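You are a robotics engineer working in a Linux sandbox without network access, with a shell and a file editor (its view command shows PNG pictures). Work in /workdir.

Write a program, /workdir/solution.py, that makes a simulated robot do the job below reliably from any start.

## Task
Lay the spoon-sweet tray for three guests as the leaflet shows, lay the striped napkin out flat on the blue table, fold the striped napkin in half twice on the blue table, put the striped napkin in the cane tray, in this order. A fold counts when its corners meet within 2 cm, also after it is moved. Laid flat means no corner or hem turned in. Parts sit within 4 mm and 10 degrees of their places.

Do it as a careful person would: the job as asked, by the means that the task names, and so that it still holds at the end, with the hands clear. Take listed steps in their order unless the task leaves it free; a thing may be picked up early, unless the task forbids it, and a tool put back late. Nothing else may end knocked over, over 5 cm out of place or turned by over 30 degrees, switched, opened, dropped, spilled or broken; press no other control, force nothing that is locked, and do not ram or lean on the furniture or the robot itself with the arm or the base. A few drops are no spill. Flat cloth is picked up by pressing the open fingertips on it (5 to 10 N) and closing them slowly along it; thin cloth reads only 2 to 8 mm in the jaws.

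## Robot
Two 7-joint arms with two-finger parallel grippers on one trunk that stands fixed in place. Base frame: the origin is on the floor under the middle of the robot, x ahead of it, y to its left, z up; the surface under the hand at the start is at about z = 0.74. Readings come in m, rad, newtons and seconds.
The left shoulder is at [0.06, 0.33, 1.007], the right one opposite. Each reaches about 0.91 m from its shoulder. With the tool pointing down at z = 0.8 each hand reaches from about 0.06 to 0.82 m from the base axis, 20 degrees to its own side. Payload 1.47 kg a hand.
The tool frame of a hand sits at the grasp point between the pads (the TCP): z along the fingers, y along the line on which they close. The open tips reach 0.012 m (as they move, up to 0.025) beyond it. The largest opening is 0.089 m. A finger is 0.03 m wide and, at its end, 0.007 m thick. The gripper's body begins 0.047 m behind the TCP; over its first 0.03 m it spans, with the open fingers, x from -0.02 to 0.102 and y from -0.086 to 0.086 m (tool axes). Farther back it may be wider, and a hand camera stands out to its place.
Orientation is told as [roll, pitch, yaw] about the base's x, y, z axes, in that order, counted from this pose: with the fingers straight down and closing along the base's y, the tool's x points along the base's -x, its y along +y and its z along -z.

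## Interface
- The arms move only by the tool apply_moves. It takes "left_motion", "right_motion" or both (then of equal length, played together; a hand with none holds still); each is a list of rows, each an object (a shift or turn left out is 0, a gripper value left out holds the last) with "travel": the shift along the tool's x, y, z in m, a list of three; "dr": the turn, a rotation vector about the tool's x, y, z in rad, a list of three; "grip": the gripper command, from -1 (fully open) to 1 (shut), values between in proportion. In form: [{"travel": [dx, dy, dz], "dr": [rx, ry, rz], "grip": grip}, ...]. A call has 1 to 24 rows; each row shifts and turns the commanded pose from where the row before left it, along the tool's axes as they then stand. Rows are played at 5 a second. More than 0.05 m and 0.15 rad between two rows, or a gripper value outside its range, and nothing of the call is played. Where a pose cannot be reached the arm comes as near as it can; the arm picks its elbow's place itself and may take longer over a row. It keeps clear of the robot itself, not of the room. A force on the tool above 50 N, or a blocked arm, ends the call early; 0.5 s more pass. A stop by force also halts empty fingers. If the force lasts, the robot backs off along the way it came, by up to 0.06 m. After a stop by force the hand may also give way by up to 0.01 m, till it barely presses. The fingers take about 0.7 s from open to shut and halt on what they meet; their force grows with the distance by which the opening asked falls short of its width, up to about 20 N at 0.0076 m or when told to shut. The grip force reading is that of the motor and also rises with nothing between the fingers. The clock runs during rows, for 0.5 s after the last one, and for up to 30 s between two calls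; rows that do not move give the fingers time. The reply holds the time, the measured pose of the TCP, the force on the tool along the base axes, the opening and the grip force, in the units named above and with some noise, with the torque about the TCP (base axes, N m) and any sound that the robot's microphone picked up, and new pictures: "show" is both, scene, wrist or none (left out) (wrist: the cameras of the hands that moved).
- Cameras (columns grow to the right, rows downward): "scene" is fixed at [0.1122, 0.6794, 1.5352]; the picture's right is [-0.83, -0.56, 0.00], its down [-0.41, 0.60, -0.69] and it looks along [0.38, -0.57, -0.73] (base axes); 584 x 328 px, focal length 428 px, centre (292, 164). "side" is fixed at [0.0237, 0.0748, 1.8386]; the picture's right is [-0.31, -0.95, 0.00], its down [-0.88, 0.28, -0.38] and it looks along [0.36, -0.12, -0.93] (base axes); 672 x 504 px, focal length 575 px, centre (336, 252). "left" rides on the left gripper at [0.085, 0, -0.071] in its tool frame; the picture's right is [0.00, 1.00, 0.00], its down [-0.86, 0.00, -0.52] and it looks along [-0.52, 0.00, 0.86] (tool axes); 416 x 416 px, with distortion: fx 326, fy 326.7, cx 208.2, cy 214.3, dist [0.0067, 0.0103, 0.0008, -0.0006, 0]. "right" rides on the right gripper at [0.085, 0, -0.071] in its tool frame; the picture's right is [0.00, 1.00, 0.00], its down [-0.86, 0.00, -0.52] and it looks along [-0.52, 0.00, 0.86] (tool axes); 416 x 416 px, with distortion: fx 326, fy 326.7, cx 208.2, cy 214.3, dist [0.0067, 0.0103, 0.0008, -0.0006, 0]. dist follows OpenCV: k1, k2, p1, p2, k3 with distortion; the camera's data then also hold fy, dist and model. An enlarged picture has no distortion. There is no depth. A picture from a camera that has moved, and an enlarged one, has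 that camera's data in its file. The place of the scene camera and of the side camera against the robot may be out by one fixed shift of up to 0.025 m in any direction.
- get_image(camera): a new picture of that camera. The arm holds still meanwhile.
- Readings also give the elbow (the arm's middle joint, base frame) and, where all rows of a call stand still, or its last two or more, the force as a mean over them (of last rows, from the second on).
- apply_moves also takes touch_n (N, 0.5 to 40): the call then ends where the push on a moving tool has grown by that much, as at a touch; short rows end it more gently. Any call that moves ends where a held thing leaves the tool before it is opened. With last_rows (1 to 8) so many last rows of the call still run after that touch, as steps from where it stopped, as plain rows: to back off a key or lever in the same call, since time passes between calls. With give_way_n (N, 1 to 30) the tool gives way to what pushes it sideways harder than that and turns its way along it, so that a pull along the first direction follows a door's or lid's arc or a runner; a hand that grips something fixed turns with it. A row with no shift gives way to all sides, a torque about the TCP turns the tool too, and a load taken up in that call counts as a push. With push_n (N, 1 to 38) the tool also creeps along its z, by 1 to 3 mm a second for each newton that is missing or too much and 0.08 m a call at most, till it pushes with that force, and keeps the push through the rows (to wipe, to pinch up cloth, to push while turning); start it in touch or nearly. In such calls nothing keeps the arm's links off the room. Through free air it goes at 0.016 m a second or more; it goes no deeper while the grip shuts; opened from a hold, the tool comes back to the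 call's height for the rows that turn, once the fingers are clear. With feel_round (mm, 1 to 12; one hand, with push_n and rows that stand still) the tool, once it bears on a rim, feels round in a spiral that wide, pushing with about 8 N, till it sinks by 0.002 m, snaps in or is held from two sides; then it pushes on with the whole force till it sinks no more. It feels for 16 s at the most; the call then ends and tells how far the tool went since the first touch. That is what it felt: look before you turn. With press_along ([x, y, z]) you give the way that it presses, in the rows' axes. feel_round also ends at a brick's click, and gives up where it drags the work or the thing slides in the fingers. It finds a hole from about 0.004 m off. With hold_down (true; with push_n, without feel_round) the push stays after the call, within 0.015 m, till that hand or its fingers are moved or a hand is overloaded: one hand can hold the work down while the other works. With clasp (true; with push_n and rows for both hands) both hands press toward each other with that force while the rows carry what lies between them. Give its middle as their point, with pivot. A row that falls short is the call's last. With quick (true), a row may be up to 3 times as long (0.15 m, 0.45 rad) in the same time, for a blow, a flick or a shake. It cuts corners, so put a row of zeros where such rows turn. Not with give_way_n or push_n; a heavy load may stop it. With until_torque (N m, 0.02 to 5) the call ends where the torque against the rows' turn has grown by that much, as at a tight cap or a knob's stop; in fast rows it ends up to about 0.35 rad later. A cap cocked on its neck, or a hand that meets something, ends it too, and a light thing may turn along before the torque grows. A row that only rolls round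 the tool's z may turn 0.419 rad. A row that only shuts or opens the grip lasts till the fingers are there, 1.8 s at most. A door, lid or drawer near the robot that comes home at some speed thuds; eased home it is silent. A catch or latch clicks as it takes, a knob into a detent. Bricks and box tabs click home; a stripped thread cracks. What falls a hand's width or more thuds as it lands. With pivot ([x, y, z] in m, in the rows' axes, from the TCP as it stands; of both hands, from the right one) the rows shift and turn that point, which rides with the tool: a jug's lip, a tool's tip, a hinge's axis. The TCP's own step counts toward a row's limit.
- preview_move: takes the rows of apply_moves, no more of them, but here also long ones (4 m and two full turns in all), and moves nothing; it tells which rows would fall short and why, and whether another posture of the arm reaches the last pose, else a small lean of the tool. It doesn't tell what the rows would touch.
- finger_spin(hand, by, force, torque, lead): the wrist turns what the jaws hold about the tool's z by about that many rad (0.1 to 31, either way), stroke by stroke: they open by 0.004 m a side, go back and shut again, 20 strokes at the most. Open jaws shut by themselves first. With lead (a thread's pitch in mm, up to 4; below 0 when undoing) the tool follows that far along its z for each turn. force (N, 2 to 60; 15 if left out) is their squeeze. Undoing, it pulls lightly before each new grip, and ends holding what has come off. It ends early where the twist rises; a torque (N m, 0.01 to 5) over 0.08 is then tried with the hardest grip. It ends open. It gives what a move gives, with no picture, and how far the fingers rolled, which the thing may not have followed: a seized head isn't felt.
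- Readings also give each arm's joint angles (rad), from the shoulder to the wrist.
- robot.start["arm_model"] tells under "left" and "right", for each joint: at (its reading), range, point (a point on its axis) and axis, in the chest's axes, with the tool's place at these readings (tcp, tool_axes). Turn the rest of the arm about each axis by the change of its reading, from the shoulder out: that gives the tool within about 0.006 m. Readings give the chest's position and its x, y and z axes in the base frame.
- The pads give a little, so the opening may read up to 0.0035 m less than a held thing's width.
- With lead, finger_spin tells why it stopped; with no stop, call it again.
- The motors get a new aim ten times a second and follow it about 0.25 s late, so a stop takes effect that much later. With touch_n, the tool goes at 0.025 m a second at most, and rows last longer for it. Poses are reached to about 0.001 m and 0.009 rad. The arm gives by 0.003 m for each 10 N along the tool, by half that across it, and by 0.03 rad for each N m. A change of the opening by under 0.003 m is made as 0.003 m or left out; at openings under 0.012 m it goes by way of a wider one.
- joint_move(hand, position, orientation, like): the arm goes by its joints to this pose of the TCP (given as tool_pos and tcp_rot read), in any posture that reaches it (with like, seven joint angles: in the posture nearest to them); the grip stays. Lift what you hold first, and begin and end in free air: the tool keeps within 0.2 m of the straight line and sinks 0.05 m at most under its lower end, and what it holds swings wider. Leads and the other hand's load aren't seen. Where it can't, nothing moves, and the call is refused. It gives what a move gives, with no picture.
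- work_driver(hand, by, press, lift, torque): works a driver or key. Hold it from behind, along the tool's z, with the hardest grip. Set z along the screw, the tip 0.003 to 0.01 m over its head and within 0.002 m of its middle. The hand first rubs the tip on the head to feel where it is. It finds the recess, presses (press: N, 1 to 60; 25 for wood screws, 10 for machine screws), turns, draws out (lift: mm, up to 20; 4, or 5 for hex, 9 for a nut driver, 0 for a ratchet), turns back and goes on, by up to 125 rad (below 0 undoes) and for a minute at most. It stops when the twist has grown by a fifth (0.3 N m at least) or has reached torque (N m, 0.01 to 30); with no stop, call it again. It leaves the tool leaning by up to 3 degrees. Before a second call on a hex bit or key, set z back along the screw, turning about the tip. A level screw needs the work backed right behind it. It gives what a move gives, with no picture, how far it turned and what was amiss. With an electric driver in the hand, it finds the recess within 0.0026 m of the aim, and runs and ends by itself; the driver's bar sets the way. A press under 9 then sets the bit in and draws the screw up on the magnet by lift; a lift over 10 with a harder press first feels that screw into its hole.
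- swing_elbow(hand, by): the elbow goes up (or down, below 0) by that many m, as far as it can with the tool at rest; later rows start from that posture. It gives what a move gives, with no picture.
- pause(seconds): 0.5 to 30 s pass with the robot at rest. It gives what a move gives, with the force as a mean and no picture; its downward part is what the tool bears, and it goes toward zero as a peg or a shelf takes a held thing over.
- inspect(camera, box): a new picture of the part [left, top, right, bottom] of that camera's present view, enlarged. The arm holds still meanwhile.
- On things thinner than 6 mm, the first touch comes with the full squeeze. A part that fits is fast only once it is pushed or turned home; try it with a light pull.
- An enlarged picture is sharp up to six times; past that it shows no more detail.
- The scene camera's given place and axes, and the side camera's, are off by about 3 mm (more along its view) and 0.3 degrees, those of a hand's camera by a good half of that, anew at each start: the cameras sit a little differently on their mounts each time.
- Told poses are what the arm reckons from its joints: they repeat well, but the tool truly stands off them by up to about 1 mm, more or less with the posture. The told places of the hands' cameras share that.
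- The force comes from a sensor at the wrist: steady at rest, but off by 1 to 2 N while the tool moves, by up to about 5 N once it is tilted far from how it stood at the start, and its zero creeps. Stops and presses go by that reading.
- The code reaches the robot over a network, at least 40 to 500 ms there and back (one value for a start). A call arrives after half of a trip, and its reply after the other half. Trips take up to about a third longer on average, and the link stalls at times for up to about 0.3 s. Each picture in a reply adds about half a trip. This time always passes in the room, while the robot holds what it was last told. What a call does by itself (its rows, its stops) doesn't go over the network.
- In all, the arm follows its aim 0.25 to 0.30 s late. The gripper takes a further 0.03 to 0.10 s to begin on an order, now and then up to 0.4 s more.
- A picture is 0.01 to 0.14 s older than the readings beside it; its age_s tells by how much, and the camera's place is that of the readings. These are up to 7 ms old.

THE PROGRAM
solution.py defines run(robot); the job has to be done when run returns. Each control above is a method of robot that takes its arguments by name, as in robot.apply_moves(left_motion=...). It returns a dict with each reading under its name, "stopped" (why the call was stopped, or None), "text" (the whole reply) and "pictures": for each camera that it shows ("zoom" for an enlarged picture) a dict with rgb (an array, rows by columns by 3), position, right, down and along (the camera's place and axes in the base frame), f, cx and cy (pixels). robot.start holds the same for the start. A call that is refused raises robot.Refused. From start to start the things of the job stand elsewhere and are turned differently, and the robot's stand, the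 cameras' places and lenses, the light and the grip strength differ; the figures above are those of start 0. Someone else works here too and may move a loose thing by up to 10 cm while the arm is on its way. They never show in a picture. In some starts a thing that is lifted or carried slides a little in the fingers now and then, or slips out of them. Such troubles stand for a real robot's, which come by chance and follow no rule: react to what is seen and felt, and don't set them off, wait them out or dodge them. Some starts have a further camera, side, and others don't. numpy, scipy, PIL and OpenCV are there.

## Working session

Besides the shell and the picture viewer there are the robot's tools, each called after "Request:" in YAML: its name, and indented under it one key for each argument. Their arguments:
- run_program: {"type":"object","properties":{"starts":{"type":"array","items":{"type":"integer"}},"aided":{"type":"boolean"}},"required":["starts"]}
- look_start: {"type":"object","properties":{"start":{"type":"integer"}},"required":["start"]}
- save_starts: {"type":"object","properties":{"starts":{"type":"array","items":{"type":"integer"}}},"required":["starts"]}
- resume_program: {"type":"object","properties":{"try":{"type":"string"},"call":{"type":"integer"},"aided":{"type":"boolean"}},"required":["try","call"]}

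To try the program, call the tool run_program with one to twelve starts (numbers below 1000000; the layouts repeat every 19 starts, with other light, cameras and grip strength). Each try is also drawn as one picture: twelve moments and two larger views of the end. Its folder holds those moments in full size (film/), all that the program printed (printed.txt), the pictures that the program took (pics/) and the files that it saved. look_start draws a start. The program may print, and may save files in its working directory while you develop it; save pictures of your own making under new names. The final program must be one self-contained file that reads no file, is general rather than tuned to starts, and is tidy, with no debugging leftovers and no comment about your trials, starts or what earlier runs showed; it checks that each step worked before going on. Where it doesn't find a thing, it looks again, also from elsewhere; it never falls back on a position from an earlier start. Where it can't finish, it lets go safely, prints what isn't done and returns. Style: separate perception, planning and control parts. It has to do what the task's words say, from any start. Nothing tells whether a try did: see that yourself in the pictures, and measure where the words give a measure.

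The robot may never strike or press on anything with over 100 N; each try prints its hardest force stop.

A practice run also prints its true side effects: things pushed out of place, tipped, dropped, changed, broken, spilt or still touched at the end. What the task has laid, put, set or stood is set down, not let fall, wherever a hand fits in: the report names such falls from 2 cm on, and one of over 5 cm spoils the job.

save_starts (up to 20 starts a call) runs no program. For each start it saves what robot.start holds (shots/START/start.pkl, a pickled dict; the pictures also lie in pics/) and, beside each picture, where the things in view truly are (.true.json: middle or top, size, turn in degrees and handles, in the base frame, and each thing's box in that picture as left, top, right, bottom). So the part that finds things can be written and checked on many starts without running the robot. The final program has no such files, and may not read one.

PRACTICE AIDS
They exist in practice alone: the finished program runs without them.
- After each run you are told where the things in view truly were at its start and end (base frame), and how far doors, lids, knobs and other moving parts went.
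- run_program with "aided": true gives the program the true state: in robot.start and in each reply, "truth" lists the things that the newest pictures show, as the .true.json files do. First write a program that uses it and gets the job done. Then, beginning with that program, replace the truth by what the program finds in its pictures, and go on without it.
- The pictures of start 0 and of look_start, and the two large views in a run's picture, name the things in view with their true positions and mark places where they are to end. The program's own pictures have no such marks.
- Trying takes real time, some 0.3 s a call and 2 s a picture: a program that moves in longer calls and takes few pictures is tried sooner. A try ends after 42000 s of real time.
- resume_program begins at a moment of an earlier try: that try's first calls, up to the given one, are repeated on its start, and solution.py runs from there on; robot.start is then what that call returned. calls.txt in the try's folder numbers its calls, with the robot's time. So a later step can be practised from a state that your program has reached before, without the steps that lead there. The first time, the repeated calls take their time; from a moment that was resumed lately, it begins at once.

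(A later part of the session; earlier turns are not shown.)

```bash
cd /workdir/dev; cat p2b_napkin.py p6_napkin.py
```

```text
NAPKIN_SIDE = 0.27
NAPKIN = Kind("napkin", (NAPKIN_SIDE / 2, NAPKIN_SIDE / 2), 0.0, 0.002, period=np.pi / 2)
SHORTEST_SIDES = np.array([(0.264, 0.264), (0.122, 0.255), (0.12, 0.12)])
LONGEST_SIDES = np.array([(0.29, 0.29), (0.15, 0.292), (0.152, 0.158)])
DEEPEST_FLAWS = (0.0068, 0.016, 0.016)
STRIPE_FROM_HEM = {True: 0.0445, False: 0.032}
REDNESS = np.array([1.0, -1.0, 0.0])


def is_cloth(colour):
    return colour @ WARMTH > 0.3


@dataclass
class Tip:
    """A place where the napkin's outline juts out: the way it points, the angle that the outline turns by,
    and how much it looks like one of the napkin's own corners."""
    xy: np.ndarray
    outward: np.ndarray
    turn: float
    likeness: float


@dataclass
class Flaw:
    """A place on the napkin's proper outline, and how far inside of it the cloth ends."""
    xy: np.ndarray
    outward: np.ndarray
    depth: float


class Cloth:
    """The napkin as views from above show it: the patch of warm colour on the table that has the most red in it."""

    def __init__(self, views, grid, scene):
        self.grid, self.view = grid, views[0]
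        in_picture = colour_field(views, grid, 0.001, lambda colour: 1) > 0
        views = [view.without(scene.solids()) for view in views]
        warm = colour_field(views, grid, 0.001, is_cloth) * (scene.table.gap(grid.xy) < -0.002)
        self.red = colour_field(views, grid, 0.001, lambda colour: np.clip((colour @ REDNESS - 0.5) / 0.4, 0, 1))
        labels, count = ndimage.label(ndimage.binary_opening(warm > 0.5, iterations=2))
        reds = ndimage.sum_labels(self.red, labels, np.arange(1, count + 2))
        self.mask = ndimage.binary_fill_holes(labels == reds.argmax() + 1)
        self.share = self.mask.sum() * (grid.cell / NAPKIN_SIDE) ** 2
        self.found = self.share > 0.08
        self.whole = self.found and in_picture[ndimage.binary_dilation(self.mask, iterations=3)].all()
        self.inside = (ndimage.distance_transform_edt(self.mask) - ndimage.distance_transform_edt(~self.mask)) * grid.cell
        if self.found:
            self.centre = grid.xy[self.mask].mean(0)
            self.outline = grid.xy[self.mask & ~ndimage.binary_erosion(self.mask)]

    def box(self):
        return box_round(self.outline)

    def corners(self):
        """The outline's four outermost points, counterclockwise."""
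        ways = heading(self.box().yaw + (np.arange(4) + 0.5) * np.pi / 2)
        return self.outline[(self.outline @ ways).argmax(0)]

    def tips(self):
        """The places that stay outermost over a wide range of directions, counterclockwise."""
        ways = heading(np.arange(120) * np.pi / 60)
        outermost, tips = self.outline[(self.outline @ ways).argmax(0)], []
        close = np.linalg.norm(outermost[:, None] - outermost, axis=-1) < 0.008
        while close.sum(1).max() >= 8:
            group = close[close.sum(1).argmax()].copy()
            outward = unit(ways[:, group].sum(1))
            xy = self.outline[(self.outline @ outward).argmax()]
            tips.append(Tip(xy, outward, group.sum() * np.pi / 60, self.corner_likeness(xy)))
            close[group] = close[:, group] = False
        return sorted(tips, key=lambda tip: bearing(tip.outward))

    def corner_likeness(self, xy):
        """How well two hems at a right angle, with the first stripe at its proper distance, fit at a point."""
        spots = xy + patch((-0.002, 0, 0.002), (-0.002, 0, 0.002))
        angles, short, best = np.arange(0, 2 * np.pi, 0.06), np.linspace(0.003, 0.024, 6), 0.0
        cloth, red = self.mask.astype(np.float32), self.red
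        for red_hem, mirror in itertools.product((True, False), (1, -1)):
            stripe = STRIPE_FROM_HEM[red_hem]
            long = np.linspace(0.003, stripe + 0.005, 10)
            tests = [(1 - cloth, patch(short - 0.004, (-0.003, -0.007))), (1 - cloth, patch((-0.003, -0.007), long - 0.004)),
                     (cloth, patch(short, 0.002)), (cloth, patch(0.002, long)),
                     (cloth - red, patch(short[:4], np.linspace(0.008, stripe - 0.01, 4))),
                     (red, patch(short[:4], (stripe - 0.003, stripe + 0.003))),
                     (0.3 + 0.7 * red if red_hem else 1 - red, patch(short, 0.0015))]
            axes = np.stack([heading(angles).T, mirror * heading(angles + np.pi / 2).T], 1)
            shares = [self.grid.read(layer, spots[:, None, None] + points @ axes).mean(-1) for layer, points in tests]
            best = max(best, np.prod(shares, 0).max())
        return best

    def frame(self):
        """The points where straight lines along the four sides meet."""
        corners, lines = self.corners(), []
        for a, b in zip(corners, np.roll(corners, -1, 0)):
            along, across = ((self.outline - a) @ turn2(bearing(b - a))).T
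            on_side = (np.abs(along - dist(a, b) / 2) < 0.43 * dist(a, b) + 0.002) & (np.abs(across) < 0.05)
            along, across = np.append(along[on_side], (0, 1e-3 + dist(a, b))), np.append(across[on_side], (0, 0))
            slope, offset = 0.0, np.median(across)
            for _ in range(6):
                slope, offset = np.polyfit(along, across, 1, w=1 / np.hypot(1, (across - slope * along - offset) / 0.002))
            normal = turn2(bearing(b - a)) @ (-slope, 1)
            lines.append((*normal, normal @ a + offset))
        pairs = [np.array([lines[k - 1], lines[k]]) for k in range(4)]
        return np.array([np.linalg.lstsq(pair[:, :2], pair[:, 2], rcond=None)[0] for pair in pairs])

    def flaw(self):
        """The place where the napkin falls shortest of its frame."""
        frame = self.frame()
        spots = np.vstack(np.linspace(frame, np.roll(frame, 1, 0), 40))
        worst = spots[self.grid.read(self.inside, spots).argmin()]
        ranges = np.linalg.norm(self.outline - worst, axis=1)
        near = self.outline[ranges < 1.15 * ranges.min() + 1e-4].mean(0)
        return Flaw(worst, unit(unit(worst - near) + unit(worst - self.centre)), -self.grid.read(self.inside, worst))

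    def open_corners(self, spines):
        """The corners of the frame that lie on none of the spines, which face in the given ways."""
        frame = self.frame()
        return [Flaw(xy, unit(unit(xy - frame[k - 1]) + unit(xy - frame[k - 3])), 0.0) for k, xy in enumerate(frame)
                if all((xy - self.centre) @ heading(spine) < 0 for spine in spines)]

    def diagonal(self, about):
        """The way of the diagonal that runs nearest to a given way."""
        return about + wrap(self.box().yaw + np.pi / 4 - about, np.pi / 2)

    def has_size(self, folds, slack=0.0):
        """Whether the sides are as long as those of the napkin folded so many times."""
        framed, outer = (np.sort(np.linalg.norm(four - np.roll(four, 1, 0), axis=1)) for four in (self.frame(), self.corners()))
        return ((framed > SHORTEST_SIDES[folds].repeat(2) - slack).all()
                and (np.maximum(framed, outer) < LONGEST_SIDES[folds].repeat(2) + slack).all())

    def lies_folded(self, folds, slack=0.0):
        """Whether the outline is that of the napkin folded so many times, with no corner or hem turned in."""
        return self.has_size(folds, slack) and self.flaw().depth < DEEPEST_FLAWS[folds] + slack

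    def same_as(self, other):
        return other is not None and np.abs(other.grid.read(other.inside, self.outline)).mean() < 0.004

    def agrees_with(self, view, scene):
        """Whether a closer view still shows the napkin's edge where it was."""
        colour, seen = view.without(scene.solids()).sample(lifted(self.grid.xy, 0.001))
        band = seen & (np.abs(np.abs(self.inside) - 0.012) < 0.005) & (scene.table.gap(self.grid.xy) < -0.005)
        return band.sum() < 300 or (is_cloth(colour) == self.mask)[band].mean() > (0.85 if self.share > 0.9 else 0.72)


def edge_error(view, table, near):
    """How much farther out than it is thought to be a view shows the table's edge round a point of it."""
    grid = Grid.around(near, 0.16, 0.001)
    top = ndimage.binary_opening(colour_field([view], grid, 0.0, is_table) > 0.5, iterations=2)
    gap = table.gap(grid.xy)
    outermost = np.where(top & (gap < 0.015), gap, -1.0).max(0)
    found = outermost[(outermost > -0.012) & (table.gap(grid.xy[-1]) < -0.02)]
    return float(np.median(found)) if len(found) > 30 else 0.0


def stripes_in(view, scene):
    """The smallest rectangle round the napkin's stripes near the cane tray, or None if none lie in that tray."""
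    grid = Grid.around(scene.basket.xy, 0.16, 0.001)
    view = view.without([solid for solid in scene.solids() if solid is not scene.basket])
    red = grid.xy[ndimage.binary_opening(colour_field([view], grid, 0.01, lambda colour: colour @ REDNESS > 1.0) > 0.5, iterations=2)]
    if (scene.basket.gap(red) < -0.01).sum() > 200:
        return box_round(red)


def lies_stowed(stripes, basket):
    return (stripes is not None and basket.gap(stripes.corners()).max() < 0.0
            and 0.045 < min(stripes.kind.half) and abs(max(stripes.kind.half) - NAPKIN_SIDE / 4) < 0.011)


OPT = dict(edge=True, rounds=22, run=0.02, dip=0.008, wipe=5, gap=0.0016, again=False, press=6, pace=0.08, extra=0.016, prop=0.045, clamp=0.026)


class NapkinFolder:
    """Spreads the napkin, folds it twice and lays it in the cane tray."""

    def __init__(self, bench):
        self.bench, self.arms, self.scene = bench, bench.arms, bench.scene
        self.site = self.pivot = self.basket_home = self.doubted = None
        self.shunned, self.wiped, self.spines = [], [], []
        self.last_share, self.may_turn, self.stalls, self.nearly_flat, self.vain_wipes = None, True, 0, 0, 0

    def tidy_away(self):
        self.make_room()
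        try:
            self.fold_and_stow()
        finally:
            persist("the cane tray is not back in its place", self.slide_basket, self.basket_home)

    def fold_and_stow(self):
        """Goes on from each shape that looks right, and back to spreading from any other."""
        for _ in range(OPT['rounds']):
            cloth, folds = self.view(), len(self.spines)
            try:
                if not cloth.lies_folded(folds, 0.002 * (folds == 0 and self.nearly_flat > 12)):
                    self.spines = []
                    self.flatten(cloth)
                elif folds == 1 and abs(wrap(self.spines[0] - np.pi / 2)) > 0.4:
                    self.turn(cloth, wrap(np.pi / 2 - self.spines[0]), folding_place(self.site))
                elif folds < 2:
                    self.fold(cloth, folds)
                elif OPT['again']:
                    self.nearly_flat = 0
                    self.stow(cloth)
                    note('ALL DONE')
                    self.fetch(stripes_in(self.find_basket(), self.scene))
                else:
                    return self.stow(cloth)
            except Setback as setback:
                note('SETBACK', setback)
                continue
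        raise Trouble("the napkin is not " + ("laid flat and folded", "folded twice", "in the cane tray")[len(self.spines)])

    def make_room(self):
        """Chooses where the napkin is to lie, and slides the cane tray away from there for the time being."""
        bench, scene = self.bench, self.scene
        bench.take_turn("right")
        bench.calibrate("right", scene.basket)
        others = [solid for solid in scene.solids() if solid is not scene.basket]
        self.site, self.basket_home = plan_site(scene.table, others), scene.basket.xy.copy()
        note('SITE', self.site.xy, self.site.yaw)
        self.pivot = plan_pivot(self.site, others)
        aside = scene.basket.xy + plan_shift(scene.basket, self.site, self.pivot, scene.table, others)
        persist("the cane tray is in the napkin's way", self.slide_basket, aside)

    def find_basket(self):
        bench, scene = self.bench, self.scene
        bench.take_turn("right")
        bench.travel("right", overview_pose("right", scene.basket.xy, 0.33), MAX_OPENING)
        view = bench.look("right")
        if not scene.refresh(view, scene.basket):
            bench.survey()
            raise Setback("the cane tray is not where it was")
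        return view

    def slide_basket(self, goal):
        arms, bench, basket = self.arms, self.bench, self.scene.basket
        for _ in range(3):
            self.find_basket()
            basket = self.scene.basket
            shift = goal - basket.xy
            if np.linalg.norm(shift) < 0.012:
                return
            grasp = rim_grasp(basket, shift, [solid for solid in self.scene.solids() if solid is not basket])
            bench.travel("right", grasp.at_height(0.08), 0.022)
            arms.go("right", grasp.at_height(0.055))
            if arms.go("right", grasp, touch_n=5) == "done":
                arms.set_opening(["right"], 0.0, rows=4)
                note('RIM', arms.opening("right"), shift)
                if arms.opening("right") > 0.003:
                    arms.go("right", arms.pose("right").moved(shift), speed=0.1)
                    basket.xy = basket.xy + arms.pose("right").xy - grasp.xy
                arms.set_opening(["right"], 0.016)
            arms.go("right", arms.pose("right").at_height(0.09))
        raise Setback("it does not follow the hand")

    def view(self):
        """Looks down on the napkin, from other places again until all of it is in the picture."""
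        bench, scene = self.bench, self.scene
        for turn in (0.0, 0.0, 0.7, -0.7, 0.0):
            bench.take_turn("right")
            bench.travel("right", overview_pose("right", scene.napkin, 0.46, turn), MAX_OPENING)
            self.arms.unwind("right")
            cloth = Cloth([bench.look("right")], Grid.around(scene.napkin, 0.3, 0.001), scene)
            if cloth.found:
                scene.napkin = cloth.centre
            else:
                bench.survey()
            if cloth.whole:
                note('CLOTH', cloth, self.arms.robot.n)
                return cloth
        raise Trouble("the napkin is not to be seen in full")

    def touch_down(self, hand):
        """Lowers the fingertips until they touch close over the table."""
        for _ in range(3):
            self.arms.go(hand, self.arms.pose(hand).at_height(0.015), speed=0.02, touch_n=2)
            if self.arms.pose(hand).height < TIP_LENGTH + 0.007:
                break

    def work_jaws(self, shifts, opening, push, rows):
        """Opens or shuts jaws that press on the table, while the hands shift over it."""
        arms = self.arms
        for hand in shifts:
            self.touch_down(hand)
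        ramps = {hand: np.linspace(grip_command(arms.opening(hand)), grip_command(opening), rows + 1)[1:] for hand in shifts}
        steps = {hand: [*(shift @ arms.pose(hand).R[:2, :2] / rows).tolist(), 0.0] for hand, shift in shifts.items()}
        arms.play({hand: [STILL] * int(push / 5 + 1) + [{"grip": float(grip), "travel": steps[hand]} for grip in ramp]
                   for hand, ramp in ramps.items()}, push_n=push)
< truncated lines 290-306 >
...)
        if arms.readings["stopped"]:
            arms.set_opening(hands, 0.0, rows=3, push_n=style.push)
        note('PINCH', *['%s%.1f' % (hand[0], 1000 * arms.opening(hand)) for hand in hands], carry.margin, style)
        if min(arms.opening(hand) for hand in hands) < thickness:
            self.undo_pinches(carry)
            raise Setback("the jaws missed it")

    def undo_pinches(self, carry, wider=0.0):
        """Opens the jaws on the table, so that the cloth between the fingers lies flat again."""
        opening = next(iter(carry.pinches.values())).style.opening
        shifts = {hand: -turn2(self.arms.pose(hand).yaw - carry.start_pose(hand).yaw) @ pinch.shift * (1 + wider / opening)
                  for hand, pinch in carry.pinches.items()}
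        self.work_jaws(shifts, opening + wider, 3, 7)
        self.rise(shifts)

    def rise(self, hands):
        self.arms.follow({hand: [self.arms.pose(hand).moved(up=0.07)] for hand in hands}, speed=0.15)

    def trace(self, carry, lines, speed=0.15):
        """Takes the hands along lines, also on from where a call ended early."""
        ways = carry.poses(lines)
        lead = next(iter(ways))
        while ways[lead]:
            outcome = self.arms.follow(ways, speed)
            if outcome in ("done", "blocked"):
                break
            note('TRACE', outcome)
            nearest = np.argmin([dist(pose.p, self.arms.pose(lead).p) for pose in ways[lead]])
            ways = {hand: way[max(nearest, 1):] for hand, way in ways.items()}

    def stretch(self, carry):
        """Draws the hands apart until the hem between them is taut, and gives the span at which it just is not."""
        arms = self.arms
        arms.follow(carry.poses(carry.down[:1]), speed=0.012, touch_n=2)
        tips = [arms.pose(hand).p + TIP_LENGTH * arms.pose(hand).R[:, 2] for hand in HANDS]
        taut = (arms.force("right") - arms.force("left")) @ unit(tips[0] - tips[1]) / 2
        note('SPAN', carry.up[-1].span, dist(*tips), taut)
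        return dist(*tips) - 0.003 - 0.001 * np.clip(taut, 0, 10)

    def flatten(self, cloth):
        """Wipes over a flaw in a napkin that is nearly flat, for as long as that helps. A flaw that outlasts
        wiping and spreading is tucked under, so the napkin is turned over. Any other napkin is spread."""
        flaw, solids = cloth.flaw(), self.scene.solids()
        if cloth.share > 0.94 and cloth.has_size(0, slack=0.012) and DEEPEST_FLAWS[0] <= flaw.depth < 0.04:
            self.nearly_flat += 1
            wipe = plan_wipe(flaw, solids)
            if wipe.margin > 0 and all(dist(flaw.xy, old.xy) > 0.04 or flaw.depth < old.depth - 0.0025 for old in self.wiped):
                return self.wipe(cloth, flaw, wipe)
            self.vain_wipes += 1
            flip = self.vain_wipes > (flaw.depth < 0.011) and plan_flip(cloth, flaw, self.site, solids)
            if flip and flip.margin > -0.002:
                return self.flip(cloth, flip)
        self.spread(cloth)

    def flip(self, cloth, carry):
        """Lays the napkin with its free hem upside down, for the next spreading to take it by that hem."""
        note('FLIP', carry.down[-1], carry.margin)
        self.pinch_up(cloth, carry)
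        self.trace(carry, carry.up + carry.down)
        self.undo_pinches(carry)
        self.scene.napkin, self.shunned, self.wiped = self.site.xy, [carry.down[2].end(hand) for hand in HANDS], []
        self.last_share, self.vain_wipes, self.may_turn = 0.4, 0, False

    def wipe(self, cloth, flaw, wipe):
        arms, hand = self.arms, wipe.hand
        note('WIPE', hand, flaw, wipe.margin)
        self.bench.take_turn(hand)
        self.come_over(cloth, {hand: wipe.poses[0]}, WIPE_OPENINGS[0])
        self.touch_down(hand)
        rows = [dict(row_between(a, b), grip=grip_command(opening))
                for a, b, opening in zip(wipe.poses, wipe.poses[1:], WIPE_OPENINGS[1:])]
        arms.play({hand: [STILL] * 4 + rows}, push_n=OPT['wipe'])
        self.rise([hand])
        self.wiped.append(flaw)

    def iron(self, cloth):
        """Wipes outward over the open corners of a fold, which tend to curl up as they land."""
        for corner in cloth.open_corners(self.spines):
            wipe = plan_wipe(corner, self.scene.solids())
            if wipe.margin > 0:
                self.wipe(cloth, corner, wipe)
        self.wiped = []

    def slide(self, cloth, stops):
        """Presses on the napkin and takes it through stops, each a place and the turn up to there."""
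        arms, (goal, turn) = self.arms, stops[-1]
        stroke = plan_sliding([(cloth.centre, 0.0), *stops], self.scene.table, self.scene.solids())
        note('TURN', stroke.hand, turn, stroke.margin)
        if stroke.margin < -0.005:
            return
        self.bench.take_turn(stroke.hand)
        self.come_over(cloth, {stroke.hand: stroke.poses[0]}, PRESS_OPENING)
        self.touch_down(stroke.hand)
        arms.play({stroke.hand: [STILL] * 3}, push_n=4)
        height = arms.pose(stroke.hand).height
        arms.go(stroke.hand, *(pose.at_height(height) for pose in stroke.poses[1:]), speed=0.08, push_n=4)
        self.rise([stroke.hand])
        self.shunned = [goal + turn2(turn) @ (spot - cloth.centre) for spot in self.shunned]
        self.scene.napkin, self.spines = goal, [spine + turn for spine in self.spines]

    def turn(self, cloth, angle, goal):
        self.slide(cloth, [*turning_at(self.pivot, angle), (goal, angle)])

    def spread(self, cloth):
        """Lays the napkin out by two of its tips, or else by one. Where that brings no gain, the pinch is varied."""
        first = self.last_share is None
        self.shunned, self.wiped = self.shunned + [flaw.xy for flaw in self.wiped[-1:]], []
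        self.stalls = 0 if first or cloth.share > min(self.last_share + 0.06, 0.85) else self.stalls + 1
        self.last_share = cloth.share
        style, carry = OTHER_STYLES[(self.stalls - 1) % len(OTHER_STYLES)] if self.stalls else PLAIN, None
        if not first and self.stalls % 4 != 3:
            carry, turn = choose_spreading(cloth, self.shunned, style, self.site, self.scene.table, self.scene.solids())
            turning = turn and (not carry or self.may_turn and cloth.share < 0.94)
            self.may_turn = not turning
            if turning:
                self.turn(cloth, turn, self.site.xy)
                cloth = self.view()
                carry, _ = choose_spreading(cloth, self.shunned, style, self.site, self.scene.table, self.scene.solids())
        if carry:
            self.pinch_up(cloth, carry)
            self.shunned = [carry.down[-1].end(hand) for hand in HANDS]
            self.trace(carry, carry.up, 0.18)
            span = self.stretch(carry)
            self.trace(carry, [replace(line, span=span) for line in carry.down])
        else:
            tip = max(cloth.tips(), key=lambda tip: min(tip.turn, 1.0) + 2 * tip.likeness * (not first) - 8 * dist(tip.xy, (0.2, 0.0)))
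            carry = plan_tug(cloth, tip, style, 0.3 if self.stalls > 1 or cloth.share < 0.3 else 0.0, self.site, self.scene.solids())
            note('TUG', tip, carry.down[0], carry.margin)
            self.pinch_up(cloth, carry)
            self.shunned = []
            self.trace(carry, carry.up + carry.down, 0.15)
        self.undo_pinches(carry, OPT['extra'])
        self.scene.napkin = self.site.xy

    def fold(self, cloth, folds):
        carry = plan_fold(cloth, folds, self.site, self.scene.table, self.scene.solids())
        if carry.margin < -0.008:
            if folds:
                self.turn(cloth, wrap(np.pi / 2 - self.spines[0]), folding_place(self.site))
            else:
                self.turn(cloth, wrap(self.site.yaw - cloth.box().yaw, np.pi / 2), self.site.xy)
            raise Setback("it lay out of reach")
        note('FOLD', carry.up[0], carry.down[-1], carry.margin)
        (self.crease if folds else self.pinch_up)(cloth, carry)
        self.trace(carry, carry.up + carry.down, 0.12)
        self.release(carry)

    def crease(self, cloth, carry):
        """A pinch on the table is sure of both layers only at the first fold's spine. So one hand lifts a ridge
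        there, and the other one clamps that ridge at the open side."""
        arms = self.arms
        loose, bound = sorted(HANDS, key=lambda hand: carry.pinches[hand].xy @ heading(self.spines[0]))
        prop, clamp = plan_ridge(carry, bound, loose)
        self.bench.take_turn(bound)
        self.pinch_up(cloth, replace(carry, pinches={bound: carry.pinches[bound]}), 0.0012)
        arms.go(bound, prop, speed=0.05)
        self.bench.travel(loose, clamp.at_height(0.125), CLAMP_OPENING)
        arms.go(loose, clamp, speed=0.08)
        arms.set_opening([loose], 0.0, rows=8)
        note('PINCH', *['%s%.1f' % (h[0], 1000 * arms.opening(h)) for h in HANDS], carry.margin, FOLD_STYLES[1], 'CLAMP', loose)
        if min(map(arms.opening, HANDS)) < 0.0012:
            arms.set_opening([loose], CLAMP_OPENING)
            self.rise([loose])
            arms.go(bound, carry.start_pose(bound).moved(up=0.006), speed=0.05)
            self.undo_pinches(replace(carry, pinches={bound: carry.pinches[bound]}))
            raise Setback("the jaws missed it")
        span = dist(*(pose.p + 0.012 * pose.R[:, 2] for pose in map(arms.pose, HANDS)))
        carry.up, carry.down = ([replace(line, span=span) for line in lines] for lines in (carry.up, carry.down))

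    def release(self, carry):
        """Draws the leaning fingers off the spine of a fold."""
        arms = self.arms
        arms.set_opening(HANDS, 0.012 + max(map(arms.opening, HANDS)), rows=3)
        arms.follow({hand: [pose.at(pose.p - 0.035 * pose.R[:, 2]), pose.at(pose.p - 0.05 * pose.R[:, 2] + 0.06 * UP)]
                     for hand, pose in zip(HANDS, map(arms.pose, HANDS))}, speed=0.1)
        arms.set_opening(HANDS, 0.04)
        self.spines = [spine + carry.down[-1].yaw - carry.up[0].yaw for spine in self.spines]
        self.spines.append(carry.down[-1].yaw)
        self.scene.napkin = carry.down[-1].middle - 0.05 * heading(self.spines[-1])
        self.shunned, self.wiped, self.last_share, self.vain_wipes = [], [], 1.0, 0

    def stow(self, cloth):
        self.scoop(self.push_out(cloth))
        self.lay_in_basket()
        stripes = stripes_in(self.find_basket(), self.scene)
        note('SNAP stowed', self.arms.robot.n, stripes and (stripes.kind.half, self.scene.basket.inward(stripes.xy)))
        if not lies_stowed(stripes, self.scene.basket):
            self.fetch(stripes)
            raise Setback("it does not lie folded in the cane tray")

    def push_out(self, cloth):
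        """Slides the folded napkin until its open corner juts out, and gives the point of the table's edge under that."""
        table, stops = self.scene.table, way_out(self.scene.table)
        ahead, edge = heading(SCOOP_YAW), scooping_place(table)
        for _ in range(4):
            diagonal = cloth.diagonal(self.spines[0] + wrap(self.spines[1] - self.spines[0]) / 2)
            box, turn = cloth.box(), wrap(SCOOP_YAW - diagonal)
            corner = box.xy - np.hypot(*box.kind.half) * heading(diagonal)
            if dist(box.xy, stops[-1]) > 0.2:
                self.slide(cloth, [(xy, turn) for xy in stops if xy[1] < box.xy[1] or xy is stops[-1]])
            else:
                seen = edge - (edge_error(cloth.view, table, edge), 0.0)
                overhang = (seen[0] - corner[0]) / ahead[0]
                note('OVERHANG', overhang, seen, corner, turn)
                if abs(overhang - OVERHANG) < 0.006 and abs(turn) < 0.2 and dist(corner + overhang * ahead, edge) < 0.025:
                    return corner + overhang * ahead
                self.slide(cloth, [(seen + (np.hypot(*box.kind.half) - OVERHANG) * ahead + cloth.centre - box.xy, turn)])
            cloth = self.view()
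            if not SHORTEST_SIDES[2, 0] / 2 < min(cloth.box().kind.half) <= max(cloth.box().kind.half) < LONGEST_SIDES[2, 1] / 2:
                break
        self.slide(cloth, [(xy, 0.0) for xy in stops[1::-1]] + [(folding_place(self.site), 0.0)])
        raise Setback("it does not lie ready at the table's edge")

    def scoop(self, edge):
        """Takes the four layers by their faces at the open corner, so that the corners stay together."""
        arms, way = self.arms, plan_scoop(edge)
        poses = [scoop_pose(point, SCOOP_YAW, SCOOP_LEAN, SCOOP_OPENING) for point in way]
        self.bench.travel("right", poses[0], SCOOP_OPENING)
        arms.go("right", *poses[1:3], speed=0.08)
        arms.go("right", *poses[3:], speed=0.03)
        self.work_upper_finger(0.0, 9)
        note('SCOOP %.1f' % (1000 * arms.opening("right")))
        if arms.opening("right") < 0.0015:
            self.let_go_of_corner()
            raise Setback("the jaws missed its corner")
        arms.go("right", *plan_hoisting(way[-1], HANGING_DIAGONAL), speed=0.1)

    def work_upper_finger(self, opening, rows):
        """Opens or shuts the right hand's leaning jaws with the lower fingertip staying where it is."""
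        arms = self.arms
        openings = np.linspace(arms.opening("right"), opening, rows + 1)
        tips = np.array([(0.0, width / 2, tip_length(width)) for width in openings])
        arms.play({"right": [{"travel": (before - after).tolist(), "grip": grip_command(width)}
                             for before, after, width in zip(tips, tips[1:], openings[1:])] + [STILL] * 2})

    def let_go_of_corner(self):
        self.work_upper_finger(0.018, 3)
        pose = self.arms.pose("right")
        self.arms.go("right", *(pose.moved(-back * unit(pose.lean), up) for back, up in ((0.022, 0.012), (0.05, 0.03), (0.06, 0.08))), speed=0.06)

    def lay_in_basket(self):
        arms, scene = self.arms, self.scene
        yaw = bearing(scene.basket.xy - SHOULDER["right"][:2]) + 1.3
        arms.go("right", viewing_pose(lifted(scene.basket.xy, 0), 0.38, yaw, CAMERA_PITCH), speed=0.12)
        pose = arms.pose("right")
        hanging = Thing(Kind("napkin", (0.1, 0.025), 0.0, HANGING_DIAGONAL + 0.03), pose.xy, pose.yaw, pose.height - HANGING_DIAGONAL - 0.03)
        scene.refresh(self.bench.look("right"), scene.basket, [hanging], least_shift=0.004)
        stroke = plan_stowing(HANGING_DIAGONAL, scene.basket, [solid for solid in scene.solids() if solid is not scene.basket])
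        note('STOW', stroke.poses[-1], stroke.margin)
        arms.go("right", stroke.poses[0].at_height(max(stroke.poses[0].height, pose.height)), *stroke.poses, speed=0.1)
        self.let_go_of_corner()

    def fetch(self, stripes):
        """Takes the napkin back to its site, if it lies on the cane tray."""
        self.spines = []
        if stripes:
            carry = plan_fetching(stripes, self.scene.basket, self.site, self.scene.solids())
            self.pinch_up(None, carry)
            self.trace(carry, carry.up + carry.down)
            self.undo_pinches(carry)
```

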